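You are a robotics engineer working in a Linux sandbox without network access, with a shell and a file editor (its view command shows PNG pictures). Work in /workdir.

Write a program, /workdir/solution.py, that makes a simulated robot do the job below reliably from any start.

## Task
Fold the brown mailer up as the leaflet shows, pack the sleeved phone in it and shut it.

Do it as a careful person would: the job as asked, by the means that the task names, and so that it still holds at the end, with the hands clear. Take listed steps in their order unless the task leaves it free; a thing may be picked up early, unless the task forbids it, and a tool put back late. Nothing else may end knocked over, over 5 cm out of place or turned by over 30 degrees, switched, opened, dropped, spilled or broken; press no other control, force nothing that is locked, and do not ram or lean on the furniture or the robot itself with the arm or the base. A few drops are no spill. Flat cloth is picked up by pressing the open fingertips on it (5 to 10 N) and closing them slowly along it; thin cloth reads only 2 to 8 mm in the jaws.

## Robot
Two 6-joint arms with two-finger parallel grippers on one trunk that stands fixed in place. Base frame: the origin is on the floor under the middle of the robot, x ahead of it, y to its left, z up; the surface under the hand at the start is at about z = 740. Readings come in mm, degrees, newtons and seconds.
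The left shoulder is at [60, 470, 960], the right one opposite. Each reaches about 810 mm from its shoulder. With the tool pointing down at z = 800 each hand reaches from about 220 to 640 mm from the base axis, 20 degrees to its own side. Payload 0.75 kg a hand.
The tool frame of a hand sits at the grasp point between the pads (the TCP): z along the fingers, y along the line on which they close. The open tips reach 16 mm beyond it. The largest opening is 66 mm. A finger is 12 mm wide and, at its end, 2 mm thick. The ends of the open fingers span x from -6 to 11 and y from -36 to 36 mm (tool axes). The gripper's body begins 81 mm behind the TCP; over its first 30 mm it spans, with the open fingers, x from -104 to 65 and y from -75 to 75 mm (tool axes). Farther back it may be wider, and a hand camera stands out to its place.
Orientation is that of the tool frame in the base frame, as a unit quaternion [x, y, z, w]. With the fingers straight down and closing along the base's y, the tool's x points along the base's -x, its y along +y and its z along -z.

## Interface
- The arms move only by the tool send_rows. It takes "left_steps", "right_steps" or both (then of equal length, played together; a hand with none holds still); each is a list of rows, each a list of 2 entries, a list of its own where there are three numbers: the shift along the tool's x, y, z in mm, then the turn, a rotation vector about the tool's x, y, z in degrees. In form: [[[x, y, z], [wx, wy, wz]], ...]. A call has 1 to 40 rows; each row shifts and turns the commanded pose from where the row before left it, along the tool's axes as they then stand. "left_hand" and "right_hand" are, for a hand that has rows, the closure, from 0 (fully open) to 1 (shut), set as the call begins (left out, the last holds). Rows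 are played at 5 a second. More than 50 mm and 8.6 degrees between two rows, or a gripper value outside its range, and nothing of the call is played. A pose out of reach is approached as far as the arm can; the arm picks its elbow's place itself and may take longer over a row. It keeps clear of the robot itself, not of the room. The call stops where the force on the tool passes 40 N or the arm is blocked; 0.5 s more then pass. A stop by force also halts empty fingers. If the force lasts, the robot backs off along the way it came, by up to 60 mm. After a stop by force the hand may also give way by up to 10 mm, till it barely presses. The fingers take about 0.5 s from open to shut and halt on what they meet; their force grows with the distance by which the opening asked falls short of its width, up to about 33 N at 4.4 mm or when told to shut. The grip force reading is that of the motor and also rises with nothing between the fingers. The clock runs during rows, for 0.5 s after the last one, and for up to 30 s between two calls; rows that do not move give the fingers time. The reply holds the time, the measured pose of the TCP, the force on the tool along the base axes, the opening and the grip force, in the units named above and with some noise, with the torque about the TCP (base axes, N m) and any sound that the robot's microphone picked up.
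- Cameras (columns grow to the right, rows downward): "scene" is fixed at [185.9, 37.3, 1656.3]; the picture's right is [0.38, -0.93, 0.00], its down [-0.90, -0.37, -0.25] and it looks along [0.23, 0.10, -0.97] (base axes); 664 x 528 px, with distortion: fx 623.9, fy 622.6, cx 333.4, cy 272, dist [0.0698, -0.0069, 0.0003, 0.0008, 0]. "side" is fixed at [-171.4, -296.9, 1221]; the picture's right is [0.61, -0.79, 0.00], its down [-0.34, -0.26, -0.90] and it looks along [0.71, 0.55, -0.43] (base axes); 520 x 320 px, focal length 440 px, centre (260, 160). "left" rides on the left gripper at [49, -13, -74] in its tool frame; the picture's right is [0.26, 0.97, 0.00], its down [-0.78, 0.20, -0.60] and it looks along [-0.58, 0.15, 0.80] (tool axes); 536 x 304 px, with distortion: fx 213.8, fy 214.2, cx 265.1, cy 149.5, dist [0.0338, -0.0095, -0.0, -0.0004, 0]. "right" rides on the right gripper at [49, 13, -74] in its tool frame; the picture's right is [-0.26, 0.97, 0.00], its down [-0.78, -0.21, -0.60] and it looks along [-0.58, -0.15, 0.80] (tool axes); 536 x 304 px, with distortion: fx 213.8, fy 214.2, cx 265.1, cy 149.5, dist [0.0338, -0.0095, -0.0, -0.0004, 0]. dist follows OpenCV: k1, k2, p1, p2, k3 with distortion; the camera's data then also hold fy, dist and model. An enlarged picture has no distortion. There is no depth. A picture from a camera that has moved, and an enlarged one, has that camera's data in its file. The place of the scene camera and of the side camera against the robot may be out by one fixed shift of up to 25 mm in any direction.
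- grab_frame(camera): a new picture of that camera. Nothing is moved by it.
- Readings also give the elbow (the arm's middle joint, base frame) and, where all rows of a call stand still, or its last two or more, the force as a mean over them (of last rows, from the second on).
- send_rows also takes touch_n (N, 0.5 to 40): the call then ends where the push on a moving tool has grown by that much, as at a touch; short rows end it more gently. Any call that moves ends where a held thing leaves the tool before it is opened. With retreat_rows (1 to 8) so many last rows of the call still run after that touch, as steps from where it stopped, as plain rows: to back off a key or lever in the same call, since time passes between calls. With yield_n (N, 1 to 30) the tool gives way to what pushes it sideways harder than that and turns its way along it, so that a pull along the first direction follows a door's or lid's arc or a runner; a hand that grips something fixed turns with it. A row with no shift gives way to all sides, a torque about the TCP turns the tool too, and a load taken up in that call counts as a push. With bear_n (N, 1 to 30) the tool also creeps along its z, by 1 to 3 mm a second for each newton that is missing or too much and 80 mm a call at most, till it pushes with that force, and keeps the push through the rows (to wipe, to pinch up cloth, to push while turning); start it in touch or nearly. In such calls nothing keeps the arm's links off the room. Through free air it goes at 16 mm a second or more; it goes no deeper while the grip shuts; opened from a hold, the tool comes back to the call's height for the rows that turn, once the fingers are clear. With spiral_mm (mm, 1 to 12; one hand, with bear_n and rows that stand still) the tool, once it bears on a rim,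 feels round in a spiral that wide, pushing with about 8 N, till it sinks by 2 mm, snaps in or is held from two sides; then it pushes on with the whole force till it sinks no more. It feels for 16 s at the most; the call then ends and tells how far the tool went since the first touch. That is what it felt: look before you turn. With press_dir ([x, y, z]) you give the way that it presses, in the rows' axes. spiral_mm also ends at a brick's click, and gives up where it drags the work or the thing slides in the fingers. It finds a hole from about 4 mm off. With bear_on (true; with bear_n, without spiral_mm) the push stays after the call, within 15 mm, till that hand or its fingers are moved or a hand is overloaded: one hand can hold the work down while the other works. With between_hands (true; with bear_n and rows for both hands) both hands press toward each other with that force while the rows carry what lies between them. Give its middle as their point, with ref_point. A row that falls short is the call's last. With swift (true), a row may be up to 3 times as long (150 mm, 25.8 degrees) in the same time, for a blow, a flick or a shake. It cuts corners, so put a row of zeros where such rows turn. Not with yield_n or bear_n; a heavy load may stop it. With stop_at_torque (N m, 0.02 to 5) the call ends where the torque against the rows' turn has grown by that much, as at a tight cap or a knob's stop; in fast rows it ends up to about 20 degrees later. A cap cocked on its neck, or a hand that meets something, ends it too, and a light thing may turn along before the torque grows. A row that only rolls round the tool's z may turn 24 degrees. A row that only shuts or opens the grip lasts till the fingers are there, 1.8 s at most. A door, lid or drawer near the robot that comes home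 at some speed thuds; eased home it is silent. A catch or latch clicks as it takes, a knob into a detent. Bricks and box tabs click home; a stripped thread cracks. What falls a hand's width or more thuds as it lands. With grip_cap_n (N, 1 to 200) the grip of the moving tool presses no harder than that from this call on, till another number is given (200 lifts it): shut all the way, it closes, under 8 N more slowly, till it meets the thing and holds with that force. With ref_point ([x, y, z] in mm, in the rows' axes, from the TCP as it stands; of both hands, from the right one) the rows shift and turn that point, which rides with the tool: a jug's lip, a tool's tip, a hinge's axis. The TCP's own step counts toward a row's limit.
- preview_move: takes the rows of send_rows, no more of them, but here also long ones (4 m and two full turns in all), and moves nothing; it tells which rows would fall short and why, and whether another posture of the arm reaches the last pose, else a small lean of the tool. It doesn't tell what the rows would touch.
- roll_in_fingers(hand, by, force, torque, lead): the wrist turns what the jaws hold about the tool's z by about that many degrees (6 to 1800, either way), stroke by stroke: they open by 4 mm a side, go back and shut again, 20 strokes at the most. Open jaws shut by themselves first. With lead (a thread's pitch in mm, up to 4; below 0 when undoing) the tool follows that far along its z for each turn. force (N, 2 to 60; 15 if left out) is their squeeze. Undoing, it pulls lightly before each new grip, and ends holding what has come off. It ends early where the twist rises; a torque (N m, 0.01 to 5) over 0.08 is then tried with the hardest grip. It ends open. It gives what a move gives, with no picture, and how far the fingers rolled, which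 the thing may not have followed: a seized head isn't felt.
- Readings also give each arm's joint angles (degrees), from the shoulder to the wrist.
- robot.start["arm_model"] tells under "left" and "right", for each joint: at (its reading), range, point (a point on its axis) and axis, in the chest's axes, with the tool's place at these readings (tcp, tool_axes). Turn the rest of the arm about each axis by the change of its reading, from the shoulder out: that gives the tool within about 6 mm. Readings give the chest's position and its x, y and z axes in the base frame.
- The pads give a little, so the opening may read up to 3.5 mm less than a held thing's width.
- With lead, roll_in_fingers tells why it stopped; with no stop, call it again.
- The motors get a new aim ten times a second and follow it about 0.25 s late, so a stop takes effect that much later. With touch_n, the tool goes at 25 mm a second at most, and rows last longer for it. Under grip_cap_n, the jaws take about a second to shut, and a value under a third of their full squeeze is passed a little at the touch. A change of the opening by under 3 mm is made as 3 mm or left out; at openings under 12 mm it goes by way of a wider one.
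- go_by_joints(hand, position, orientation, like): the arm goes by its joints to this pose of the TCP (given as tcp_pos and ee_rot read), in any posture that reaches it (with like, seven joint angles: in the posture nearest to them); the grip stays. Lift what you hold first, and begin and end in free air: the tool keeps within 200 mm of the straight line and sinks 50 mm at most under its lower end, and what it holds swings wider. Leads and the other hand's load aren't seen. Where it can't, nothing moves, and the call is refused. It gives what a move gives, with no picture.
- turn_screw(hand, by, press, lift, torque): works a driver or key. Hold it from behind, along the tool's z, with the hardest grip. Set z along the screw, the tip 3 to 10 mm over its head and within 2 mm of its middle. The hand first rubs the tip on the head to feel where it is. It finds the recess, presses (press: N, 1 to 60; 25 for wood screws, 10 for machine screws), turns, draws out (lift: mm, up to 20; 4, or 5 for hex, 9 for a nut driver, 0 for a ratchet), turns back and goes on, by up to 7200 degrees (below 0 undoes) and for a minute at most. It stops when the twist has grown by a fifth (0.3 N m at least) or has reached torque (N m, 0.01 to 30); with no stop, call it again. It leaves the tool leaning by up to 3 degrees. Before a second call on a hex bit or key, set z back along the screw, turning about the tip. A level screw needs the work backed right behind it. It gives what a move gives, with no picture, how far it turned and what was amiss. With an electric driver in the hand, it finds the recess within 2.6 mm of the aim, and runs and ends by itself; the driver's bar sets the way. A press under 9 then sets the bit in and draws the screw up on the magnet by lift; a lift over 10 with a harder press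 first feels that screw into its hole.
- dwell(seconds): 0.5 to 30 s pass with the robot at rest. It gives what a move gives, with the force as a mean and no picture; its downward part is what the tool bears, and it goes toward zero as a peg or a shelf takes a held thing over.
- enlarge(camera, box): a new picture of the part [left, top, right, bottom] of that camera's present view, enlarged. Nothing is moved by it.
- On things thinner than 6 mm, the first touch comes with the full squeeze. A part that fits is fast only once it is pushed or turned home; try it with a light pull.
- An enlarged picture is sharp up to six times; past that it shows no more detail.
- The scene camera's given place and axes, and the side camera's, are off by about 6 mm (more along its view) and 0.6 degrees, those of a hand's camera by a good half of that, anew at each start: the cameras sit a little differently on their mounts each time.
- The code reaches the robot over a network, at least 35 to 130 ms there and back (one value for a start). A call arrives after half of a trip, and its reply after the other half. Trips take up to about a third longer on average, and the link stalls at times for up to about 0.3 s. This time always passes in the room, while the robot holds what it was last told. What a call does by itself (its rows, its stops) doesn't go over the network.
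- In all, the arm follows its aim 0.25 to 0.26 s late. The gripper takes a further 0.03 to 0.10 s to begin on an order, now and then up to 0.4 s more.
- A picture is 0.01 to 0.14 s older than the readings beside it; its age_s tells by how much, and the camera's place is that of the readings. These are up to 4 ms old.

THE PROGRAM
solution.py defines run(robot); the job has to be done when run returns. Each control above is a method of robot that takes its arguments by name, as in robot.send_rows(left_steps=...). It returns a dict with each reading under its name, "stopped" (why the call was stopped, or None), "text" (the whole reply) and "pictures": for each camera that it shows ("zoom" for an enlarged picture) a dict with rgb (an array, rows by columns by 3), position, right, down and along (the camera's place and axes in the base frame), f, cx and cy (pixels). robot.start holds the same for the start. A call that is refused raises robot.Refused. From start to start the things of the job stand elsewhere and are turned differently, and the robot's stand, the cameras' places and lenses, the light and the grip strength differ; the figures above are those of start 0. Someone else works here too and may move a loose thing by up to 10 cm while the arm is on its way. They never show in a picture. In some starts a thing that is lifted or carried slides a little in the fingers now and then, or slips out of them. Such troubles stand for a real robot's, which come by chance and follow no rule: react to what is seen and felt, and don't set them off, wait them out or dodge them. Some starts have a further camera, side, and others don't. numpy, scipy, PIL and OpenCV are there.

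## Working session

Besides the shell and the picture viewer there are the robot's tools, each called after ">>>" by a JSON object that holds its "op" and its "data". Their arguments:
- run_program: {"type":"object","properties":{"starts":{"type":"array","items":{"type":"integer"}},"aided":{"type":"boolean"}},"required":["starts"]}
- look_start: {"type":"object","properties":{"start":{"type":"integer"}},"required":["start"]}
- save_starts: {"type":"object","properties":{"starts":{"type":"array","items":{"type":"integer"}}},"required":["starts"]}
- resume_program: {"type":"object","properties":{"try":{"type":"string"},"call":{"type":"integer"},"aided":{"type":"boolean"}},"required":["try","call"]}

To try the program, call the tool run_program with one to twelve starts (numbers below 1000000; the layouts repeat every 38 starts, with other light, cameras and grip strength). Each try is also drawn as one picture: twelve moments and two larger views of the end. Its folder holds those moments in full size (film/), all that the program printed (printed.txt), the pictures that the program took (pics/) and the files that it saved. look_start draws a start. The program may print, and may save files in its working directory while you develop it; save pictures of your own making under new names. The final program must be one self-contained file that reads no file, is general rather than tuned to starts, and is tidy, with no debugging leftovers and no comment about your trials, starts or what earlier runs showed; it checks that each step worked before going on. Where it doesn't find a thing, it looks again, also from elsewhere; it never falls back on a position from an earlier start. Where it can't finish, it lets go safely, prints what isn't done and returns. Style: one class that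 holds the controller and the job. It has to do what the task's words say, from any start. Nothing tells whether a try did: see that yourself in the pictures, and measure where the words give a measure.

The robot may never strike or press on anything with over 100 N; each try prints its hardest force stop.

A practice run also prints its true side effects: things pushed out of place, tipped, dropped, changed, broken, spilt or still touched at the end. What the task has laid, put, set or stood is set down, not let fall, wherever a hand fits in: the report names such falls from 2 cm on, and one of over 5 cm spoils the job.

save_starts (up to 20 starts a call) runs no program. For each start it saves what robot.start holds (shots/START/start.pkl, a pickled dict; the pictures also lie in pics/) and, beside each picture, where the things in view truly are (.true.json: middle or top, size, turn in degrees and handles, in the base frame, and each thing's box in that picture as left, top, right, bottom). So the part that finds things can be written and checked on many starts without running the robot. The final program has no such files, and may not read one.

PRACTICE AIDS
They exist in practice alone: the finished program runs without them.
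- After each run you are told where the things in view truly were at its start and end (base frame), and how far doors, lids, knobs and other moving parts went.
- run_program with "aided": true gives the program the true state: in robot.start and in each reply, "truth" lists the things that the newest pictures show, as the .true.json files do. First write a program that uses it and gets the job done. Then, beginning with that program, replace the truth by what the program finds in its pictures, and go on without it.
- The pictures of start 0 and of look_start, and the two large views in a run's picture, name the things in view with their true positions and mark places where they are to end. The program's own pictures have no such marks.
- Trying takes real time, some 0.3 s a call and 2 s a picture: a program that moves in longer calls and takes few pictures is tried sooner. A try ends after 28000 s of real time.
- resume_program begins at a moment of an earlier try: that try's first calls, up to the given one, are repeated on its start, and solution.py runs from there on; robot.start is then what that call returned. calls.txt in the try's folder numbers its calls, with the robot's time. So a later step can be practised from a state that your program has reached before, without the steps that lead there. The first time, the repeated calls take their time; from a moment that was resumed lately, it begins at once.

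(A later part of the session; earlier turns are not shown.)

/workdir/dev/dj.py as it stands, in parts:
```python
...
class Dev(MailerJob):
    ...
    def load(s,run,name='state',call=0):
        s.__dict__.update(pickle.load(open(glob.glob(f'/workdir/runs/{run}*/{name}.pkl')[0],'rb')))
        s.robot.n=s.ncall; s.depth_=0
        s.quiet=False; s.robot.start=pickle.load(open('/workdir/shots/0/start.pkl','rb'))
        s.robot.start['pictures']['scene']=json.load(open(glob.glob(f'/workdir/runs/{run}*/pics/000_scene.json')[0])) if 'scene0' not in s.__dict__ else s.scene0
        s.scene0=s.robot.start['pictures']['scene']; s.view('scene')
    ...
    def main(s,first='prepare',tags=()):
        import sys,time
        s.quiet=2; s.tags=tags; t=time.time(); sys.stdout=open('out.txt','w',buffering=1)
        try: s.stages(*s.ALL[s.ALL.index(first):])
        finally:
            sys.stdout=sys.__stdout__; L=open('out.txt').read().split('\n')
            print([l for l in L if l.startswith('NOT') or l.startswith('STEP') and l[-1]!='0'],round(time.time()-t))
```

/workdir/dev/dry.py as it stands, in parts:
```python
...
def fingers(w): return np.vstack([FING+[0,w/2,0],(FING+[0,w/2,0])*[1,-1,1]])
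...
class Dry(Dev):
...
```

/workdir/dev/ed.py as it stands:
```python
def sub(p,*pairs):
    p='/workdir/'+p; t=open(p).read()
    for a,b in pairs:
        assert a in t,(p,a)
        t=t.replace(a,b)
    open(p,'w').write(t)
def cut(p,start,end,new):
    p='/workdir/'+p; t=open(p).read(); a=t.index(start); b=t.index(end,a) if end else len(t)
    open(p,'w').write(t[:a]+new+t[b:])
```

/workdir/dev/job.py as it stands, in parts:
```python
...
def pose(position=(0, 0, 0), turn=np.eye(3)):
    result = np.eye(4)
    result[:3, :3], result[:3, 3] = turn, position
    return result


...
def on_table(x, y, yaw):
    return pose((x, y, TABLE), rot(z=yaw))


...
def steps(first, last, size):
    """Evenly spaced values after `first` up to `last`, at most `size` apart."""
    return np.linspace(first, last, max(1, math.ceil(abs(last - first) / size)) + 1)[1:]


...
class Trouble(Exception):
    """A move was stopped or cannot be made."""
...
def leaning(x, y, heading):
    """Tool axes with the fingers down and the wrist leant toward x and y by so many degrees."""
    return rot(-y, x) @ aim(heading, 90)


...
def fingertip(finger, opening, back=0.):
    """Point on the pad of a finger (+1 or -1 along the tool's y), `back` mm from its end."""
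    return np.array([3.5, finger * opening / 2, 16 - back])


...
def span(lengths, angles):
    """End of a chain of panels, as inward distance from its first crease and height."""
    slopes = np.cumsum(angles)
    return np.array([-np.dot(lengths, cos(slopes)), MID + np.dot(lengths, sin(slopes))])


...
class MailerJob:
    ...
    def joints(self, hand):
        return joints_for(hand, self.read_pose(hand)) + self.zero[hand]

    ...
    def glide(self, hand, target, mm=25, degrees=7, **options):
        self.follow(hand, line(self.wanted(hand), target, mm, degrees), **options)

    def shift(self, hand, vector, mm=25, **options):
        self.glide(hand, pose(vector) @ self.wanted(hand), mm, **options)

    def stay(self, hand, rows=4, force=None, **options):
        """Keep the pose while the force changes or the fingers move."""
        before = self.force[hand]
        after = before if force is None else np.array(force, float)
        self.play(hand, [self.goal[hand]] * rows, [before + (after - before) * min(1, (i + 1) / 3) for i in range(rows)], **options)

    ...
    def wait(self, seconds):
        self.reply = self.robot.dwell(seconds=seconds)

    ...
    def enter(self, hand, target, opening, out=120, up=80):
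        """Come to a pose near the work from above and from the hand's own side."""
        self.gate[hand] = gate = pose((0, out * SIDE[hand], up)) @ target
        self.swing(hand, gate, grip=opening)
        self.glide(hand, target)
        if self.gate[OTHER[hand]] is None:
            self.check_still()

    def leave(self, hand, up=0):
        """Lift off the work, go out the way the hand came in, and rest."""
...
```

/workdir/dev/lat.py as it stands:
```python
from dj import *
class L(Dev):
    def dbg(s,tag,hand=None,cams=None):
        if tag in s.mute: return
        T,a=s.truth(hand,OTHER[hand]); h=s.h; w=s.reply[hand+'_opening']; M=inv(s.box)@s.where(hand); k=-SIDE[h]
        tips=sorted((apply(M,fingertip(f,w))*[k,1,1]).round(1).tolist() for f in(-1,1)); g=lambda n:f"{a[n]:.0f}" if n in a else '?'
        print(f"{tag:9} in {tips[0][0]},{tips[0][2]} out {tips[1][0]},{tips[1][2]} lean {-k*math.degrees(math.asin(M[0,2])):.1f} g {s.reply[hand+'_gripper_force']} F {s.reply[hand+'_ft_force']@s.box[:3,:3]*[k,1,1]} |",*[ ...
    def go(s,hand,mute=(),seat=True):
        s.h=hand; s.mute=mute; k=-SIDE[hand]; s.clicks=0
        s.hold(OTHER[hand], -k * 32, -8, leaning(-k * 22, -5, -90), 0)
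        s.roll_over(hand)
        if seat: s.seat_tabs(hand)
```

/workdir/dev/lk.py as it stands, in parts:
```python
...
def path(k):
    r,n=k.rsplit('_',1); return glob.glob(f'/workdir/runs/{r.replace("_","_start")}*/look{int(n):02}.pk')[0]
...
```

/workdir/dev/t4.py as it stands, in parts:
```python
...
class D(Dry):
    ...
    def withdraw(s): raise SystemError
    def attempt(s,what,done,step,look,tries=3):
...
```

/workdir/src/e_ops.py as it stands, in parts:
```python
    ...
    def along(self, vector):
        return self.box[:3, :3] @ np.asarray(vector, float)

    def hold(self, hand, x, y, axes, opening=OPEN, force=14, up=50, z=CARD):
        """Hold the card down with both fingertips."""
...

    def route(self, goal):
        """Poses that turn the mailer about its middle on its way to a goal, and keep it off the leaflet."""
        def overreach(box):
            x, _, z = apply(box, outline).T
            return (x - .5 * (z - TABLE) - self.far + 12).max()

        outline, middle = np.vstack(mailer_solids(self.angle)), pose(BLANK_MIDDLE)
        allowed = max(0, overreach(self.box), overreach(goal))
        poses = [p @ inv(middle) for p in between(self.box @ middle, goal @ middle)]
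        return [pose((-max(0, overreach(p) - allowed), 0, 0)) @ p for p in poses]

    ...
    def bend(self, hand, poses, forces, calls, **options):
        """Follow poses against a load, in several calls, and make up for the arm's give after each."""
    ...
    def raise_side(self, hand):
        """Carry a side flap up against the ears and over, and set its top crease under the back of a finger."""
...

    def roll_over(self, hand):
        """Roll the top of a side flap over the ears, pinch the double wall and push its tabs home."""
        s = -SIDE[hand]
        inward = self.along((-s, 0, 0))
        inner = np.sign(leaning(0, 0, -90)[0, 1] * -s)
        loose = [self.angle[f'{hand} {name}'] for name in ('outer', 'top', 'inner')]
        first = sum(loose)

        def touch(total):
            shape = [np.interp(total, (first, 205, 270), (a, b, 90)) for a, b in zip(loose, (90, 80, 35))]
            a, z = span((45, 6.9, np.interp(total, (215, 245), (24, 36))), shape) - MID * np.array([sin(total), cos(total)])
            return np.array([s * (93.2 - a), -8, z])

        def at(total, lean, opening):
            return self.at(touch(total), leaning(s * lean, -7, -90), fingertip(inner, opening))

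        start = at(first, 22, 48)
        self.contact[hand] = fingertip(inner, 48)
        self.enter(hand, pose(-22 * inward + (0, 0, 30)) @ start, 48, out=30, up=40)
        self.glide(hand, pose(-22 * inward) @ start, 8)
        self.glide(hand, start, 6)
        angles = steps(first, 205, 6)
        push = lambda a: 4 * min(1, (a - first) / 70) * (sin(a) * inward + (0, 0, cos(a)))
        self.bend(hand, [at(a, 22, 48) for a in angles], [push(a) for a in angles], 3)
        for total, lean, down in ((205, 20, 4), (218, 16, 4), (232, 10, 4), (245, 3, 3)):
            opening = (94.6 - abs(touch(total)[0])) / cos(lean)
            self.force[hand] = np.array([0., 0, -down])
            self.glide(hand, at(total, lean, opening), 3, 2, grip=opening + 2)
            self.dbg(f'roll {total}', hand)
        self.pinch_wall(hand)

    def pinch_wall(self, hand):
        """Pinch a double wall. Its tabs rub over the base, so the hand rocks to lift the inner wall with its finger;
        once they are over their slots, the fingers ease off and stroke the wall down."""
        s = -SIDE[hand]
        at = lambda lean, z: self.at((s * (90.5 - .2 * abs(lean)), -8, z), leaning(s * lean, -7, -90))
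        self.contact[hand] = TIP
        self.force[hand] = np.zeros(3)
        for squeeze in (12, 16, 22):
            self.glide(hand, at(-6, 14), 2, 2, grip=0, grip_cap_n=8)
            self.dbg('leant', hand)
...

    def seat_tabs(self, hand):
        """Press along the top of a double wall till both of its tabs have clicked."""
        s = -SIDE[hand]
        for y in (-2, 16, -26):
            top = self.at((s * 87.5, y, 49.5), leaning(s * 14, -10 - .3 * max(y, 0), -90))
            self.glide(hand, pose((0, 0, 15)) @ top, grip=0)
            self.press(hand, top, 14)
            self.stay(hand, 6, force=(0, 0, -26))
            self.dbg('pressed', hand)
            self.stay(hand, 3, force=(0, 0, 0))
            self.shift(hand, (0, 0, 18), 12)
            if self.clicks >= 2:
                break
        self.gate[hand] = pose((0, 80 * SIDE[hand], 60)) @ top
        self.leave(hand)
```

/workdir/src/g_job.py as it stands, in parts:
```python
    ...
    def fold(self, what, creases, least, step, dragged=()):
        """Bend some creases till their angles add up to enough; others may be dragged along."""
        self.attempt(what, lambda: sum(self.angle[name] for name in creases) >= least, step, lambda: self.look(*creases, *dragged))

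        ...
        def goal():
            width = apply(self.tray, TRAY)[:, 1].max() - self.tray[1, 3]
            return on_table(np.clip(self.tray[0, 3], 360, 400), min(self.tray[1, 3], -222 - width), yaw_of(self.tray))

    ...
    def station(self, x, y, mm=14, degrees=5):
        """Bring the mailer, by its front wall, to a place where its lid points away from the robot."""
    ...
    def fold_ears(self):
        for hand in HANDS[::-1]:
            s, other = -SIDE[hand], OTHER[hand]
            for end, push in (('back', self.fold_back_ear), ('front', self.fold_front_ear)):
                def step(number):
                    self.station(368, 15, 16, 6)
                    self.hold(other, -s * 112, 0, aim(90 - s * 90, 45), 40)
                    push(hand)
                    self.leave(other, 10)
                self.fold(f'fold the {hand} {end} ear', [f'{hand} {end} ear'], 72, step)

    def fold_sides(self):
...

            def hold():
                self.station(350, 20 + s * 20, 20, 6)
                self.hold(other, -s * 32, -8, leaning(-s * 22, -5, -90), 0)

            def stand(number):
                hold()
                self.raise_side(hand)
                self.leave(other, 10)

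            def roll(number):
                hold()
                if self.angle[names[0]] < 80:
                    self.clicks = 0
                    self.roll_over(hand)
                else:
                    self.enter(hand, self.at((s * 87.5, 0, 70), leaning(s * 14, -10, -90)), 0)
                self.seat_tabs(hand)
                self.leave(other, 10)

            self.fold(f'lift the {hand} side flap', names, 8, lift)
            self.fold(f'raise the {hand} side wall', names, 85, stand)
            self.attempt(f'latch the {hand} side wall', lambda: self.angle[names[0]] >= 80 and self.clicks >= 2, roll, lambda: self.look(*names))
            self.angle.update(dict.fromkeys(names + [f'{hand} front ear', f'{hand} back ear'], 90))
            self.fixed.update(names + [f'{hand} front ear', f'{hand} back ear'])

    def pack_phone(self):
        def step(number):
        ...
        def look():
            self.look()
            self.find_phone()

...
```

```bash
cd /workdir/dev && cat > e1.py <<'EOF'
from ed import *
cut('src/e_ops.py',"    def roll_over(self, hand):","    def seat_tabs",'''    def roll_over(self, hand):
        """Roll the top of a side flap over the ears, till the double wall stands between the fingers."""
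        s = -SIDE[hand]
        inward = self.along((-s, 0, 0))
        inner = np.sign(leaning(0, 0, -90)[0, 1] * -s)
        loose = [self.angle[f'{hand} {name}'] for name in ('outer', 'top', 'inner')]
        curled = loose[0] > 14 and sum(loose[1:]) > 90
        first = 0 if curled else min(200, sum(loose))

        def touch(total):
            shape = [np.interp(total, (first, 205, 270), (a, b, 90)) for a, b in zip(loose, (90, 80, 35))]
            a, z = span((45, 6.9, np.interp(total, (215, 245), (24, 36))), shape) - MID * np.array([sin(total), cos(total)])
            return np.array([s * (93.2 - a), -8, z])

        def by_inner(total, lean=22, opening=48):
            return self.at(touch(total), leaning(s * lean, -7, -90), fingertip(inner, opening))

        def by_outer(angle):
            a, z = span((45, -9), (angle, max(0, 48 - angle))) - MID * np.array([sin(angle), cos(angle)])
            return self.at((s * (93.2 - a), -8, z), leaning(s * 42, -7, -90), fingertip(-inner, OPEN))

        at, opening, angles = (by_outer, OPEN, [loose[0], *steps(loose[0], 90, 4)]) if curled else (by_inner, 48, [first, *steps(first, 205, 6)])
        start = at(angles[0])
        self.contact[hand] = fingertip(-inner if curled else inner, opening)
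        self.enter(hand, pose(-22 * inward + (0, 0, 30)) @ start, opening, out=30, up=40)
        self.glide(hand, pose(-22 * inward) @ start, 8)
        self.glide(hand, start, 6)
        forces = [4 * t * (sin(a) * inward + (0, 0, cos(a))) for a, t in zip(angles, np.linspace(0, 1.3, len(angles)).clip(0, 1))]
        self.bend(hand, [at(a) for a in angles], forces, 3)
        if curled:
            self.stay(hand, grip=40)
        self.contact[hand] = fingertip(inner, 30)
        for total, lean, down in ((205, 20, 4), (218, 16, 4), (232, 10, 4), (245, 0, 3)):
            opening = (94.6 - abs(touch(total)[0])) / cos(lean)
            self.force[hand] = np.array([0., 0, -down])
            self.glide(hand, by_inner(total, lean, opening), 3, 2, grip=opening + 2)
            self.dbg(f'roll {total}', hand)

    def astride(self, hand, lean=0, z=15):
        """Tool pose with a side wall between the fingers."""
        s = -SIDE[hand]
        return self.at((s * (90.5 - .2 * abs(lean)), -8, z), leaning(s * lean, -7, -90))

    def pinch_wall(self, hand):
        """Pinch a double wall. Its tabs rub over the base, so the hand rocks to lift the inner wall along;
        once they are over their slots, the fingers ease off and stroke the wall down."""
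        self.contact[hand] = TIP
        self.force[hand] = np.zeros(3)
        for squeeze in (15, 18, 22, 28):
            self.glide(hand, self.astride(hand, -5, 14), 2, 2, grip=0, grip_cap_n=8)
            self.dbg('leant', hand)
            self.stay(hand, 5, grip=0, grip_cap_n=squeeze)
            self.dbg('pinched', hand)
            self.glide(hand, self.astride(hand, 6, 16), 1, 1)
            self.dbg('rocked', hand)
            if self.reply[hand + '_opening'] < 11.5:
                break
        else:
            raise Trouble('the double wall did not close')
        self.glide(hand, self.astride(hand, -3), 1, 1, grip=0, grip_cap_n=16)
        self.dbg('back', hand)
        for squeeze in (12, 9):
            self.stay(hand, 10, force=(0, 0, -18), grip=0, grip_cap_n=squeeze)
            self.dbg('pulled', hand)
        self.goal[hand] = self.joints(hand)
        self.stay(hand, 4, force=(0, 0, 0), grip=26, grip_cap_n=200)
        self.dbg('opened', hand)
        self.shift(hand, (0, 0, 58), 12)

''')
cut('src/g_job.py',"            def hold():\n","            self.fold(f'lift the {hand} side flap'",'''            def stand(number):
                self.station(350, 20 + s * 20, 20, 6)
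                self.hold(other, -s * 32, -8, leaning(-s * 22, -5, -90), 0)
                self.raise_side(hand)
                self.leave(other, 10)

            def latch(number):
                self.fold(f'lift the {hand} side flap', names, 8, lift)
                self.fold(f'raise the {hand} side wall', names, 85, stand)
                self.station(350, 20 + s * 20, 20, 6)
                self.hold_side(other)
                if self.angle[names[0]] < 80:
                    self.clicks = 0
                    self.roll_over(hand)
                else:
                    self.enter(hand, self.astride(hand, z=65), 34, out=60, up=30)
                    self.glide(hand, self.astride(hand), 8)
                self.pinch_wall(hand)
                self.seat_tabs(hand)
                self.leave(other, 10)

''')
sub('src/g_job.py',("""            self.fold(f'lift the {hand} side flap', names, 8, lift)
            self.fold(f'raise the {hand} side wall', names, 85, stand)
            self.attempt(f'latch the {hand} side wall', lambda: self.angle[names[0]] >= 80 and self.clicks >= 2, roll,""","""            self.fold(f'lift the {hand} side flap', names, 8, lift)
            self.fold(f'raise the {hand} side wall', names, 85, stand)
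            self.attempt(f'latch the {hand} side wall', lambda: self.angle[names[0]] >= 80 and self.clicks >= 2, latch,"""),
("self.hold(other, -s * 112, 0, aim(90 - s * 90, 45), 40)","self.hold_side(other)"),("            s, other = -SIDE[hand], OTHER[hand]\n            for end, push","            other = OTHER[hand]\n            for end, push"))
sub('src/e_ops.py',("    def route(self, goal):",'''    def hold_side(self, hand):
        """Hold the mailer down by the side flap next to a hand, be it flat or latched."""
        s = -SIDE[hand]
        x, z = (88, 47.6) if f'{hand} outer' in self.fixed else (112, CARD)
        self.hold(hand, s * x, 0, aim(90 + s * 90, 45), 40, z=z)

    def route(self, goal):'''))
sub('dev/lat.py',("""        s.hold(OTHER[hand], -k * 32, -8, leaning(-k * 22, -5, -90), 0)
        s.roll_over(hand)
""","""        s.hold_side(OTHER[hand])
        s.roll_over(hand)
        if seat is None: return
        s.pinch_wall(hand)
"""))
EOF
python3 e1.py; rm e1.py; python3 t4.py 4 2>&1 | grep -i -E "side|^[0-9]|Error|Trace"
cat > ../solution.py <<'EOF'
import sys; sys.path.insert(0,'/workdir/dev')
from lat import *
def run(robot):
    j=L(robot); j.load('086_start50','raise_the_right_side_wall'); j.go('right',mute=('bend','roll 205','roll 218','roll 232'),seat=None)
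    j.stay('right',8,grip=0,grip_cap_n=14); j.withdraw(); j.look('right outer','right top','right inner')
    j.go('right')
EOF
```

```text
lift the right side flap         body 0 r:Rwing | tab 52 r: | slab 64 r: | -x -404 r: | lee 16 r:j2 | hands 99 r: t 38
raise the right side wall        body 0 l:lid | tab 33 r: | slab 46 r: | -x -404 l: | lee 5 r:j6 | hands 46 r: t 62
latch the right side wall        body 3 r:Rwing | tab 25 l: | slab 40 r: | -x -435 l: | lee 10 r:j5 | hands 99 l: t 54
lift the left side flap          body 0 l:Lwing | tab 52 l: | slab 64 l: | -x -404 l: | lee 22 l:j2 | hands 99 l: t 37
raise the left side wall         body 0 l:Lwing | tab 33 l: | slab 48 l: | -x -405 l: | lee 10 l:j6 | hands 46 l: t 63
latch the left side wall         body 1 l:Lwing | tab 70 r: | slab 40 l: | -x -433 r: | lee 6 l:j6 | hands 91 l: t 54
slide the mailer aside           body 30 l: | tab 128 l: | slab 122 l: | -x -474 l: | lee 22 l:j2 | hands 99 l: t 17
2 pack the phone: the fingers missed the phone @step/pack [[724, 365, -5, -90], [620, 365, -5, -90]]
```

>>> {"op": "resume_program", "data": {"try": "086_start50", "call": 572, "aided": true}}

```text
start 50: the program ran to its end; ended at 1260 s after 99 calls; force stops 0; side effects: rb tray was pushed out of place; return box left side is still touched; picture: runs/089_start50/film.png
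truly, at the start (base frame, mm): brown mailer middle [338.0, 155.0, 741.0], turned -116.0 degrees; sleeved phone middle [385.0, -94.0, 756.0], turned -112.0 degrees; brown mailer inside top [341.0, 153.0, 743.0], turned -116.0 degrees; brown mailer left outer wall middle [390.0, 259.0, 741.0], turned to 0.0 degrees (shut 90.0, open 0.0); brown mailer left wall top middle [401.0, 282.0, 741.0], turned to 0.0 degrees (shut 90.0, open 0.0); brown mailer left front ear middle [321.0, 289.0, 741.0], turned to -0.0 degrees (shut 90.0, open 0.0); brown mailer left inner wall middle [412.0, 304.0, 741.0], turned to 0.0 degrees (shut 90.0, open 0.0); brown mailer right inner wall middle [263.0, 5.0, 741.0], turned to 0.0 degrees (shut 90.0, open 0.0); brown mailer right wall top middle [275.0, 28.0, 741.0], turned to 0.0 degrees (shut 90.0, open 0.0); brown mailer right outer wall middle [286.0, 51.0, 741.0], turned to 0.0 degrees (shut 90.0, open 0.0); brown mailer right back ear middle [355.0, 20.0, 741.0], turned to 0.0 degrees (shut 90.0, open 0.0); brown mailer left back ear middle [456.0, 222.0, 741.0], turned to 0.0 degrees (shut 90.0, open 0.0); brown mailer front wall middle [270.0, 189.0, 741.0], turned to 0.0 degrees (shut 90.0, open 0.0); blue parts tray middle [385.0, -94.0, 745.0], turned -112.0 degrees; brown mailer right front ear middle [220.0, 87.0, 741.0], turned to -0.0 degrees (shut 90.0, open 0.0); brown mailer back wall middle [406.0, 120.0, 741.0], turned to -0.0 degrees (shut 90.0, open 0.0)
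truly, at the end (base frame, mm): brown mailer middle [348.0, 36.0, 742.0], turned -90.0 degrees; sleeved phone middle [386.0, -318.0, 756.0], turned -111.0 degrees; brown mailer inside top [352.0, 36.0, 743.0], turned -90.0 degrees; brown mailer left outer wall middle [348.0, 152.0, 741.0], turned to -0.0 degrees (shut 90.0, open 0.0); brown mailer left wall top middle [348.0, 178.0, 741.0], turned to 0.6 degrees (shut 90.0, open 0.0); brown mailer left front ear middle [316.0, 126.0, 763.0], turned to 91.1 degrees (shut 90.0, open 0.0); brown mailer left back ear middle [379.0, 127.0, 763.0], turned to 87.7 degrees (shut 90.0, open 0.0); brown mailer left inner wall middle [347.0, 204.0, 742.0], turned to -0.0 degrees (shut 90.0, open 0.0); brown mailer left lid wing middle [404.0, 134.0, 841.0], turned to 0.2 degrees (shut 90.0, open 0.0); brown mailer front wall middle [293.0, 36.0, 764.0], turned to 88.1 degrees (shut 90.0, open 0.0); brown mailer back wall middle [403.0, 37.0, 764.0], turned to 88.1 degrees (shut 90.0, open 0.0); brown mailer lid middle [405.0, 37.0, 839.0], turned to 0.5 degrees (shut 90.0, open 0.0); brown mailer tuck flap middle [400.0, 36.0, 909.0], turned to 19.8 degrees (shut 90.0, open 0.0); brown mailer right inner wall middle [348.0, -50.0, 764.0], turned to 84.4 degrees (shut 90.0, open 0.0); brown mailer right wall top middle [348.0, -54.0, 786.0], turned to 94.7 degrees (shut 90.0, open 0.0); brown mailer right front ear middle [316.0, -54.0, 764.0], turned to 89.4 degrees (shut 90.0, open 0.0)
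truly, parts that move: brown mailer left outer wall turns from 90 (shut) to 0 (open) degrees: 0 at the start, -0.1 to 0.7 on the way, -0 at the end; brown mailer left wall top turns from 90 (shut) to 0 (open) degrees: 0 at the start, 0 to 0.6 on the way, 0.6 at the end; brown mailer left front ear turns from 90 (shut) to 0 (open) degrees: -0 at the start, -0 to 91.2 on the way, 91.1 at the end; brown mailer left inner wall turns from 90 (shut) to 0 (open) degrees: 0 at the start, 0 to 0 on the way, -0 at the end; brown mailer right inner wall turns from 90 (shut) to 0 (open) degrees: 0 at the start, 0 to 109.3 on the way, 84.4 at the end; brown mailer right wall top turns from 90 (shut) to 0 (open) degrees: 0 at the start, 0 to 98.2 on the way, 94.7 at the end; brown mailer right outer wall turns from 90 (shut) to 0 (open) degrees: 0 at the start, 0 to 90.6 on the way, 89.4 at the end; brown mailer right back ear turns from 90 (shut) to 0 (open) degrees: 0 at the start, 0 to 90.1 on the way, 89.4 at the end
roll 245  in 70.0,14.2 out 97.1,14.3 lean -0.3 g 1.0 F [ 7.1 -3.5  5.3] | 90 98 52 ears 90 90 walls 87 ?
LOOK15 0.97 [344.  38.] -90.0 e[ 0.7 -0.9] 0.1 Router 52/52 Rtop 48/57 Rinner 41/30
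bend      in 89.2,55.6 out 133.3,38.1 lean 21.6 g 0.0 F [ 5.  -2.9  3.1] | 66 65 31 ears 88 86 walls 87 ?
bend      in 77.0,46.7 out 121.3,29.3 lean 21.4 g 0.1 F [ 5.3 -2.7  2.6] | 73 76 35 ears 88 87 walls 87 ?
bend      in 67.4,37.4 out 111.8,20.4 lean 21.0 g 0.3 F [ 5.2 -2.5  3.5] | 80 78 43 ears 88 88 walls 87 ?
roll 205  in 67.2,33.4 out 99.9,22.2 lean 19.0 g 0.7 F [ 5.1 -3.   2.8] | 84 84 42 ears 89 89 walls 87 ?
roll 218  in 68.0,29.0 out 97.5,21.0 lean 15.2 g 0.1 F [ 5.1 -3.2  3.2] | 90 89 43 ears 90 90 walls 87 ?
roll 232  in 67.6,20.3 out 97.8,15.2 lean 9.5 g 0.4 F [ 7.2 -3.2  4.7] | 90 95 46 ears 90 90 walls 87 ?
roll 245  in 71.9,14.4 out 97.4,14.6 lean -0.5 g 2.6 F [ 9.4 -4.6  6. ] | 90 98 55 ears 90 90 walls 87 ?
leant     in 74.1,15.4 out 97.5,17.1 lean -4.2 g 7.4 F [ 4.7 -2.7  1.4] | 90 98 58 ears 90 90 walls 87 ?
pinched   in 74.7,15.2 out 97.4,16.9 lean -4.3 g 13.9 F [ 3.5 -0.9  3.7] | 90 96 61 ears 90 90 walls 87 ?
rocked    in 87.7,15.5 out 96.9,14.7 lean 5.0 g 15.0 F [-3.3  2.4  0.9] | 90 71 109 ears 90 90 walls 87 ?
HEARD click, click
back      in 88.3,14.2 out 97.0,14.7 lean -3.3 g 17.3 F [11.6 -4.7  4. ] | 91 80 101 ears 90 90 walls 87 ?
pulled    in 88.3,12.9 out 97.3,13.4 lean -3.5 g 12.5 F [ 6.8 -1.2 19.1] | 90 80 101 ears 90 90 walls 87 ?
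pulled    in 88.6,9.8 out 97.6,10.4 lean -3.7 g 9.1 F [-0.2  1.3 14.5] | 90 80 101 ears 90 90 walls 87 ?
opened    in 81.7,3.4 out 107.6,5.4 lean -4.4 g 0.1 F [ 4.5 -2.9 -1.1] | 89 80 99 ears 89 89 walls 88 ?
pressed   in 90.1,47.0 out 90.1,47.0 lean 13.8 g 22.5 F [-15.7   9.1  21.4] | 89 94 85 ears 89 89 walls 88 ?
```

```bash
cd /workdir; cat > solution.py <<'EOF'
import sys; sys.path.insert(0,'/workdir/dev')
from lat import *
def run(robot):
    j=L(robot); j.load('086_start50','raise_the_right_side_wall'); j.go('right',mute=('bend','roll 205','roll 218','roll 232','roll 245'),seat=None)
    j.contact['right']=TIP; j.glide('right',j.astride('right',-3,14),2,2,grip=0,grip_cap_n=14); j.wait(12); j.dbg('held','right'); j.withdraw(); j.look('right outer','right top','right inner')
    j.go('right')
EOF
```

```text
(no output)
```

>>> {"op": "resume_program", "data": {"try": "086_start50", "call": 572}}

```text
start 50: the program crashed; ended at 1232 s after 54 calls; force stops 0; side effects: rb tray was pushed out of place; return box right side is still touched; return box left side is still touched; picture: runs/090_start50/film.png
truly, at the start (base frame, mm): brown mailer middle [338.0, 155.0, 741.0], turned -116.0 degrees; sleeved phone middle [385.0, -94.0, 756.0], turned -112.0 degrees; brown mailer inside top [341.0, 153.0, 743.0], turned -116.0 degrees; brown mailer left outer wall middle [390.0, 259.0, 741.0], turned to 0.0 degrees (shut 90.0, open 0.0); brown mailer left wall top middle [401.0, 282.0, 741.0], turned to 0.0 degrees (shut 90.0, open 0.0); brown mailer left front ear middle [321.0, 289.0, 741.0], turned to -0.0 degrees (shut 90.0, open 0.0); brown mailer left inner wall middle [412.0, 304.0, 741.0], turned to 0.0 degrees (shut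 90.0, open 0.0); brown mailer right inner wall middle [263.0, 5.0, 741.0], turned to 0.0 degrees (shut 90.0, open 0.0); brown mailer right wall top middle [275.0, 28.0, 741.0], turned to 0.0 degrees (shut 90.0, open 0.0); brown mailer right outer wall middle [286.0, 51.0, 741.0], turned to 0.0 degrees (shut 90.0, open 0.0); brown mailer right back ear middle [355.0, 20.0, 741.0], turned to 0.0 degrees (shut 90.0, open 0.0); brown mailer left back ear middle [456.0, 222.0, 741.0], turned to 0.0 degrees (shut 90.0, open 0.0); brown mailer front wall middle [270.0, 189.0, 741.0], turned to 0.0 degrees (shut 90.0, open 0.0); blue parts tray middle [385.0, -94.0, 745.0], turned -112.0 degrees; brown mailer right front ear middle [220.0, 87.0, 741.0], turned to -0.0 degrees (shut 90.0, open 0.0); brown mailer back wall middle [406.0, 120.0, 741.0], turned to -0.0 degrees (shut 90.0, open 0.0)
truly, at the end (base frame, mm): brown mailer middle [351.0, 39.0, 747.0], turned -89.0 degrees; sleeved phone middle [386.0, -318.0, 756.0], turned -111.0 degrees; brown mailer inside top [355.0, 39.0, 748.0], turned -89.0 degrees; brown mailer left outer wall middle [349.0, 155.0, 741.0], turned to 3.4 degrees (shut 90.0, open 0.0); brown mailer right wall top middle [352.0, -47.0, 799.0], turned to 57.5 degrees (shut 90.0, open 0.0); brown mailer right inner wall middle [352.0, -22.0, 798.0], turned to 32.8 degrees (shut 90.0, open 0.0); brown mailer left wall top middle [348.0, 181.0, 741.0], turned to 0.7 degrees (shut 90.0, open 0.0); brown mailer left front ear middle [317.0, 129.0, 764.0], turned to 91.2 degrees (shut 90.0, open 0.0); brown mailer right outer wall middle [352.0, -52.0, 775.0], turned to 91.6 degrees (shut 90.0, open 0.0); brown mailer right front ear middle [317.0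, -39.0, 774.0], turned to 117.2 degrees (shut 90.0, open 0.0); brown mailer left back ear middle [382.0, 132.0, 765.0], turned to 87.8 degrees (shut 90.0, open 0.0); brown mailer left inner wall middle [348.0, 206.0, 742.0], turned to -0.0 degrees (shut 90.0, open 0.0); brown mailer right back ear middle [386.0, -42.0, 775.0], turned to 106.5 degrees (shut 90.0, open 0.0); brown mailer right lid wing middle [416.0, -52.0, 851.0], turned to 0.3 degrees (shut 90.0, open 0.0); brown mailer front wall middle [295.0, 39.0, 769.0], turned to 86.5 degrees (shut 90.0, open 0.0); brown mailer left lid wing middle [412.0, 144.0, 840.0], turned to 0.2 degrees (shut 90.0, open 0.0)
truly, parts that move: brown mailer left outer wall turns from 90 (shut) to 0 (open) degrees: 0 at the start, 0 to 3.4 on the way, 3.4 at the end; brown mailer left wall top turns from 90 (shut) to 0 (open) degrees: 0 at the start, 0 to 0.7 on the way, 0.7 at the end; brown mailer left front ear turns from 90 (shut) to 0 (open) degrees: -0 at the start, -0 to 91.2 on the way, 91.2 at the end; brown mailer left inner wall turns from 90 (shut) to 0 (open) degrees: 0 at the start, 0 to 0 on the way, -0 at the end; brown mailer right inner wall turns from 90 (shut) to 0 (open) degrees: 0 at the start, 0 to 58.5 on the way, 32.8 at the end; brown mailer right wall top turns from 90 (shut) to 0 (open) degrees: 0 at the start, 0 to 98.6 on the way, 57.5 at the end; brown mailer right outer wall turns from 90 (shut) to 0 (open) degrees: 0 at the start, 0 to 91.6 on the way, 91.6 at the end; brown mailer right back ear turns from 90 (shut) to 0 (open) degrees: 0 at the start, 0 to 106.5 on the way, 106.5 at the end
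held      in 75.3,14.2 out 97.8,15.3 lean -2.7 g 12.8 F [ 0.7 -0.3  6.6] | ? ? ? ears ? ? walls ? ?
LOOK15 0.96 [344.  38.] -90.0  Router 52 Rtop 48 Rinner 44
bend      in 60.9,75.2 out 110.1,31.6 lean 41.5 g 0.7 F [ 1.4  0.9 -4.5] | ? ? ? ears ? ? walls ? ?
bend      in 51.5,81.0 out 100.4,37.1 lean 41.9 g 0.6 F [ 5.6 -1.4  0.9] | ? ? ? ears ? ? walls ? ?
bend      in 47.3,80.6 out 96.5,36.7 lean 41.7 g 1.4 F [11.5 -3.9  4.1] | ? ? ? ears ? ? walls ? ?
Traceback (most recent call last):
  File "solution.py", line 6, in run
    j.go('right')
    ~~~~^^^^^^^^^
  File "/workdir/dev/lat.py", line 11, in go
    s.roll_over(hand)
    ~~~~~~~~~~~^^^^^^
  File "/workdir/dev/job.py", line 1229, in roll_over
    self.glide(hand, by_inner(total, lean, opening), 3, 2, grip=opening + 2)
    ~~~~~~~~~~^^^^^^^^^^^^^^^^^^^^^^^^^^^^^^^^^^^^^^^^^^^^^^^^^^^^^^^^^^^^^^
  File "/workdir/dev/job.py", line 664, in glide
    self.follow(hand, line(self.wanted(hand), target, mm, degrees), **options)
    ~~~~~~~~~~~^^^^^^^^^^^^^^^^^^^^^^^^^^^^^^^^^^^^^^^^^^^^^^^^^^^^^^^^^^^^^^^
  File "/workdir/dev/job.py", line 660, in follow
    path = [self.solve(hand, target) for target in poses]
            ~~~~~~~~~~^^^^^^^^^^^^^^
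  File "/workdir/dev/job.py", line 593, in solve
    raise Trouble(f'a joint of the {hand} arm would pass its range')
job.Trouble: a joint of the right arm would pass its range
```

```bash
cd /workdir/runs/090_start50; ls film pics | head -50
```

```text
film:
00_1139s.png
01_1139s.png
02_1142s.png
03_1142s.png
04_1146s.png
05_1146s.png
06_1200s.png
07_1200s.png
08_1206s.png
09_1206s.png
10_1232s.png
11_1232s.png

pics:
632_scene.json
632_scene.png
635_scene.json
635_scene.png
652_right.json
652_right.png
653_left.json
653_left.png
662_scene.json
662_scene.png
663_zoom.json
663_zoom.png
664_zoom.json
664_zoom.png
667_scene.json
667_scene.png
677_right.json
677_right.png
678_left.json
678_left.png
680_right.json
680_right.png
681_left.json
681_left.png
683_right.json
683_right.png
684_left.json
684_left.png
```

View /workdir/runs/090_start50/film.png

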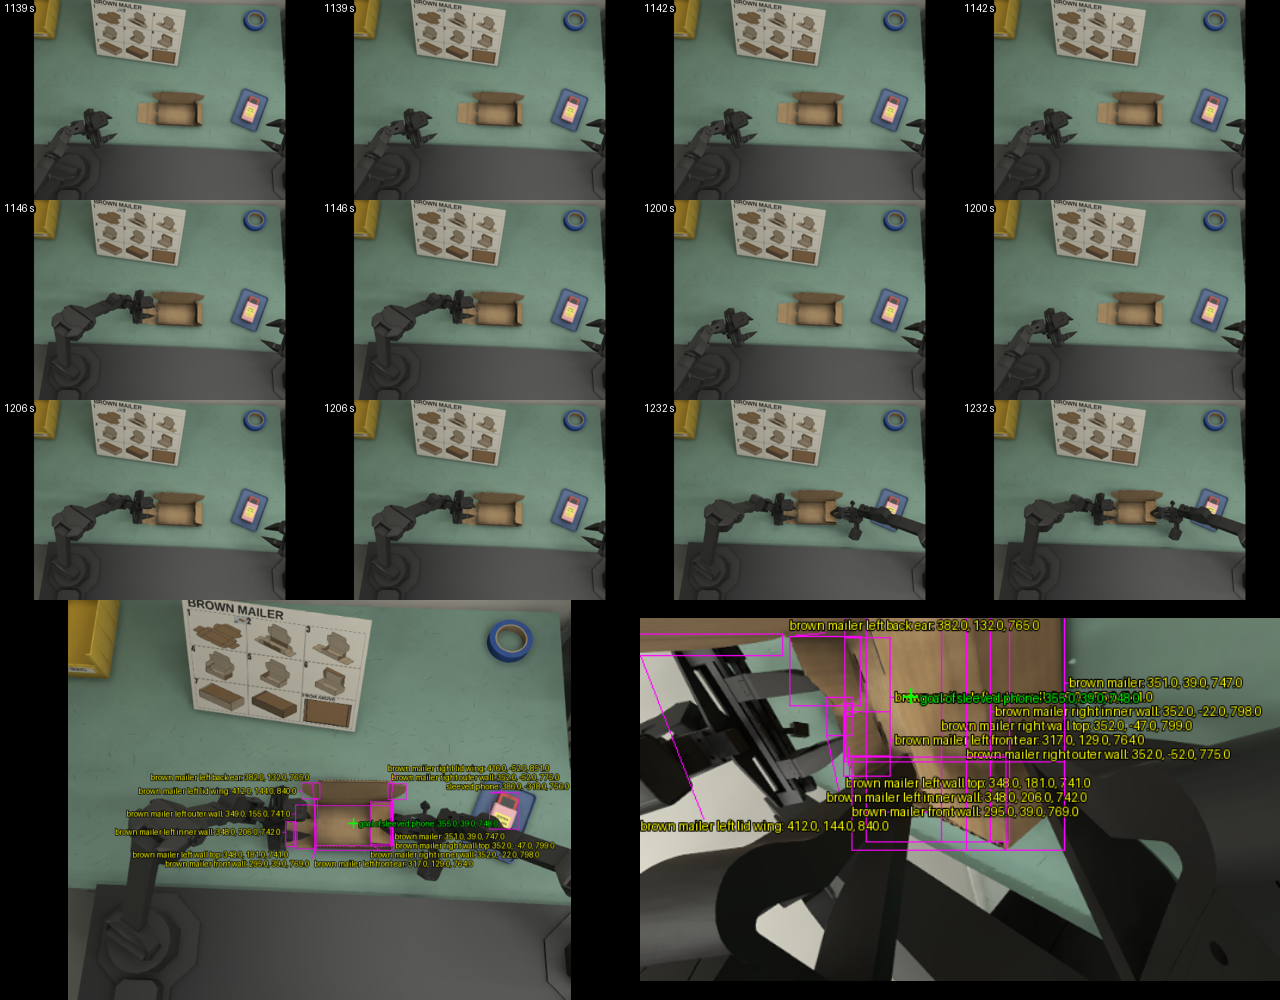

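```bash
cd /workdir/dev && cat > e1.py <<'EOF'
from ed import *
cut('src/e_ops.py',"    def roll_over(self, hand):","    def astride",'''    def roll_over(self, hand):
        """Roll the top of a side flap over the ears, till the double wall stands between the fingers."""
        s = -SIDE[hand]
        inward = self.along((-s, 0, 0))
        inner = np.sign(leaning(0, 0, -90)[0, 1] * -s)
        loose = np.array([self.angle[f'{hand} {name}'] for name in ('outer', 'top', 'inner')])
        first = min(200, loose.sum())
        shapes = np.array([loose, np.minimum(90, loose + (205 - first) * np.array([.45, .4, .15])), (90, 90, 52), (90, 90, 90)])
        shape = lambda total: [np.interp(total, (first, 205, 232, 270), crease) for crease in shapes.T]

        def touch(total):
            return span((45, 6.9, np.interp(total, (215, 245), (24, 36))), shape(total)) - MID * np.array([sin(total), cos(total)])

        def at(total, lean=22, opening=48):
            a, z = touch(total)
            return self.at((s * (93.2 - a), -8, z), leaning(s * lean, -7, -90), fingertip(inner, opening))

        self.contact[hand] = fingertip(inner, 48)
        self.enter(hand, pose(-22 * inward + (0, 0, 30)) @ at(first), 48, out=30, up=40)
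        self.glide(hand, pose(22 * (-sin(first) * inward - (0, 0, cos(first)))) @ at(first), 8)
        self.glide(hand, at(first), 6)
        angles = steps(first, 205, 6)
        forces = [4 * min(1, 1.3 * (a - first) / (205 - first)) * (sin(a) * inward + (0, 0, cos(a))) for a in angles]
        self.bend(hand, [at(a) for a in angles], forces, 3)
        for total, lean, down in ((205, 20, 4), (218, 16, 4), (232, 10, 4), (245, 0, 3)):
            a, z = touch(total)
            opening = max((a - wall[0] + MID) * cos(lean) + (z - wall[1]) * sin(lean)
                          for wall in (span((r,), shape(total)[:1]) for r in (z - 28 * sin(lean), 45)))
            self.force[hand] = (90 - shapes[1, 0]) / 8 * inward - (0, 0, down)
            self.glide(hand, at(total, lean, opening), 3, 2, grip=opening + 2)
            self.dbg(f'roll {total}', hand)

''')
EOF
python3 e1.py; rm e1.py; cat > /tmp/h.py <<'EOF'
import sys; sys.path.insert(0,'/workdir/dev')
from dry import *
for h in HANDS:
  k=-SIDE[h]
  for sh in((42,48,20),(52,57,30),(52,48,44),(52,55,63),(20,55,63)):
   for dx,dy,da in ((0,0,0),(-14,-14,-6),(14,14,6),(-14,14,6),(14,-14,-6)):
    j=Dry(on_table(350+dx,20+k*20+dy,-90+da),dict(front=88,back=86,lid=3,tuck=12,**{f'{h} {n}':v for n,v in zip(('outer','top','inner'),sh)})); j.dbg=lambda *a:0; j.every=5
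    try: j.roll_over(h); j.pinch_wall(h) if 0 else 0; print(round(j.worst['lee'][0]),j.worst['lee'][1],round(j.worst['body'][0]),end=' | ')
    except Trouble as t: print('FAIL',end=' | ')
   print(h,sh)
EOF
python3 /tmp/h.py
```

```text
10 l:j6 14 | 4 l:j6 14 | 8 l:j5 14 | 5 l:j5 14 | 3 l:j6 14 | left (42, 48, 20)
10 l:j5 14 | 11 l:j6 14 | 7 l:j5 14 | 5 l:j5 14 | 9 l:j6 14 | left (52, 57, 30)
10 l:j5 14 | 11 l:j6 14 | 7 l:j5 14 | 5 l:j5 14 | 9 l:j6 14 | left (52, 48, 44)
9 l:j5 14 | 11 l:j6 14 | 7 l:j5 14 | 4 l:j5 14 | 9 l:j6 14 | left (52, 55, 63)
8 l:j5 14 | 3 l:j6 14 | 5 l:j5 14 | 2 l:j5 14 | 2 l:j6 14 | left (20, 55, 63)
13 r:j5 14 | 7 r:j5 14 | 11 r:j6 14 | 13 r:j6 14 | 10 r:j5 14 | right (42, 48, 20)
13 r:j5 14 | 8 r:j5 14 | 16 r:j6 14 | 16 r:j5 14 | 10 r:j5 14 | right (52, 57, 30)
13 r:j5 14 | 8 r:j5 14 | 16 r:j6 14 | 16 r:j5 14 | 10 r:j5 14 | right (52, 48, 44)
12 r:j5 14 | 7 r:j5 14 | 16 r:j6 14 | 15 r:j5 14 | 9 r:j5 14 | right (52, 55, 63)
10 r:j5 14 | 4 r:j5 14 | 11 r:j6 14 | 12 r:j6 14 | 7 r:j5 14 | right (20, 55, 63)
```

>>> {"op": "resume_program", "data": {"try": "086_start50", "call": 572, "aided": true}}

```text
start 50: the program ran to its end; ended at 1270 s after 98 calls; force stops 0; side effects: rb tray was pushed out of place; return box left side is still touched; picture: runs/091_start50/film.png
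truly, at the start (base frame, mm): brown mailer middle [338.0, 155.0, 741.0], turned -116.0 degrees; sleeved phone middle [385.0, -94.0, 756.0], turned -112.0 degrees; brown mailer inside top [341.0, 153.0, 743.0], turned -116.0 degrees; brown mailer left outer wall middle [390.0, 259.0, 741.0], turned to 0.0 degrees (shut 90.0, open 0.0); brown mailer left wall top middle [401.0, 282.0, 741.0], turned to 0.0 degrees (shut 90.0, open 0.0); brown mailer left front ear middle [321.0, 289.0, 741.0], turned to -0.0 degrees (shut 90.0, open 0.0); brown mailer left inner wall middle [412.0, 304.0, 741.0], turned to 0.0 degrees (shut 90.0, open 0.0); brown mailer right inner wall middle [263.0, 5.0, 741.0], turned to 0.0 degrees (shut 90.0, open 0.0); brown mailer right wall top middle [275.0, 28.0, 741.0], turned to 0.0 degrees (shut 90.0, open 0.0); brown mailer right outer wall middle [286.0, 51.0, 741.0], turned to 0.0 degrees (shut 90.0, open 0.0); brown mailer right back ear middle [355.0, 20.0, 741.0], turned to 0.0 degrees (shut 90.0, open 0.0); brown mailer left back ear middle [456.0, 222.0, 741.0], turned to 0.0 degrees (shut 90.0, open 0.0); brown mailer front wall middle [270.0, 189.0, 741.0], turned to 0.0 degrees (shut 90.0, open 0.0); blue parts tray middle [385.0, -94.0, 745.0], turned -112.0 degrees; brown mailer right front ear middle [220.0, 87.0, 741.0], turned to -0.0 degrees (shut 90.0, open 0.0); brown mailer back wall middle [406.0, 120.0, 741.0], turned to -0.0 degrees (shut 90.0, open 0.0)
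truly, at the end (base frame, mm): brown mailer middle [347.0, 37.0, 742.0], turned -90.0 degrees; sleeved phone middle [386.0, -318.0, 756.0], turned -111.0 degrees; brown mailer inside top [351.0, 37.0, 743.0], turned -90.0 degrees; brown mailer left outer wall middle [347.0, 153.0, 741.0], turned to -0.0 degrees (shut 90.0, open 0.0); brown mailer left wall top middle [346.0, 179.0, 741.0], turned to 0.6 degrees (shut 90.0, open 0.0); brown mailer left front ear middle [315.0, 127.0, 763.0], turned to 91.1 degrees (shut 90.0, open 0.0); brown mailer left back ear middle [378.0, 128.0, 763.0], turned to 87.7 degrees (shut 90.0, open 0.0); brown mailer left inner wall middle [346.0, 205.0, 742.0], turned to -0.0 degrees (shut 90.0, open 0.0); brown mailer left lid wing middle [402.0, 136.0, 841.0], turned to 0.2 degrees (shut 90.0, open 0.0); brown mailer front wall middle [292.0, 37.0, 764.0], turned to 88.1 degrees (shut 90.0, open 0.0); brown mailer back wall middle [402.0, 38.0, 764.0], turned to 88.9 degrees (shut 90.0, open 0.0); brown mailer lid middle [403.0, 38.0, 839.0], turned to 0.3 degrees (shut 90.0, open 0.0); brown mailer tuck flap middle [397.0, 38.0, 909.0], turned to 19.8 degrees (shut 90.0, open 0.0); brown mailer right inner wall middle [348.0, -49.0, 764.0], turned to 87.3 degrees (shut 90.0, open 0.0); brown mailer right wall top middle [348.0, -53.0, 786.0], turned to 91.8 degrees (shut 90.0, open 0.0); brown mailer right front ear middle [316.0, -53.0, 764.0], turned to 89.4 degrees (shut 90.0, open 0.0)
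truly, parts that move: brown mailer left outer wall turns from 90 (shut) to 0 (open) degrees: 0 at the start, 0 to 0.8 on the way, -0 at the end; brown mailer left wall top turns from 90 (shut) to 0 (open) degrees: 0 at the start, 0 to 0.6 on the way, 0.6 at the end; brown mailer left front ear turns from 90 (shut) to 0 (open) degrees: -0 at the start, -0 to 91.2 on the way, 91.1 at the end; brown mailer left inner wall turns from 90 (shut) to 0 (open) degrees: 0 at the start, 0 to 0 on the way, -0 at the end; brown mailer right inner wall turns from 90 (shut) to 0 (open) degrees: 0 at the start, 0 to 110.5 on the way, 87.3 at the end; brown mailer right wall top turns from 90 (shut) to 0 (open) degrees: 0 at the start, 0 to 98.9 on the way, 91.8 at the end; brown mailer right outer wall turns from 90 (shut) to 0 (open) degrees: 0 at the start, 0 to 90.6 on the way, 89.3 at the end; brown mailer right back ear turns from 90 (shut) to 0 (open) degrees: 0 at the start, 0 to 113.9 on the way, 89.4 at the end
held      in 75.8,14.6 out 97.8,15.6 lean -2.6 g 13.2 F [ 3.2 -0.2  2.9] | 89 98 60 ears 89 89 walls 87 ?
LOOK15 0.96 [344.  38.] -89.8 e[ 1.3 -0.7] 0.1 Router 51/52 Rtop 66/58 Rinner 25/34
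bend      in 88.0,51.5 out 132.6,33.6 lean 21.9 g 0.0 F [ 4.9 -1.5  3. ] | 61 72 37 ears 88 86 walls 87 87
bend      in 77.4,44.3 out 122.3,26.6 lean 21.5 g 0.5 F [ 4.  -3.5  4.3] | 73 76 41 ears 88 99 walls 87 ?
bend      in 71.0,40.8 out 116.0,22.8 lean 21.8 g 1.2 F [ 3.  -4.1  7.9] | 82 76 41 ears 88 114 walls 87 ?
roll 205  in 72.2,35.9 out 101.9,25.4 lean 19.6 g 0.1 F [ 4.2 -2.4  2.5] | 82 74 55 ears 89 89 walls 87 ?
roll 218  in 70.6,30.3 out 98.7,22.5 lean 15.6 g 1.1 F [ 7.1 -3.9  3.5] | 85 77 59 ears 89 89 walls 87 ?
roll 232  in 68.3,19.9 out 97.0,15.0 lean 9.6 g 1.0 F [ 7.6 -2.5  3.7] | 89 88 57 ears 89 89 walls 87 ?
roll 245  in 70.6,13.7 out 96.4,13.8 lean -0.2 g 2.0 F [ 9.1 -4.2  4.4] | 90 94 59 ears 90 90 walls 87 89
leant     in 75.4,15.5 out 97.3,17.0 lean -4.1 g 5.8 F [ 4.7 -2.8  2.9] | 89 94 66 ears 89 ? walls 87 89
pinched   in 84.0,14.2 out 96.3,15.3 lean -5.1 g 9.6 F [ 7.  -2.6  2.9] | 90 70 110 ears 90 90 walls 87 89
rocked    in 86.6,14.7 out 95.8,13.8 lean 5.7 g 16.1 F [-8.4  5.3 -3.2] | 90 70 110 ears 90 90 walls 87 ?
back      in 86.9,15.6 out 95.6,16.1 lean -2.9 g 14.1 F [ 8.  -2.8  1.4] | 90 79 102 ears 90 90 walls 87 ?
HEARD click, click
pulled    in 87.0,12.7 out 95.9,13.2 lean -3.1 g 12.2 F [-1.1  1.4 17.8] | 90 80 101 ears 90 90 walls 87 ?
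pulled    in 87.4,11.2 out 96.4,11.7 lean -3.3 g 9.1 F [-1.6  2.2 13.9] | 90 80 101 ears 90 90 walls 87 ?
opened    in 82.3,2.3 out 108.1,4.2 lean -4.2 g 0.1 F [ 1.4 -0.2  0.9] | 89 80 99 ears 89 89 walls 88 ?
pressed   in 89.6,47.5 out 89.6,47.5 lean 14.1 g 22.8 F [-13.1   7.9  24.6] | 89 91 88 ears 89 89 walls 88 ?
```

```bash
cd /workdir
cat > solution.py <<'EOF'
import sys; sys.path.insert(0,'/workdir/dev')
from dj import *
def run(robot): Dev(robot).main(tags=('rocked','pulled'))
EOF
```

```text
(no output)
```

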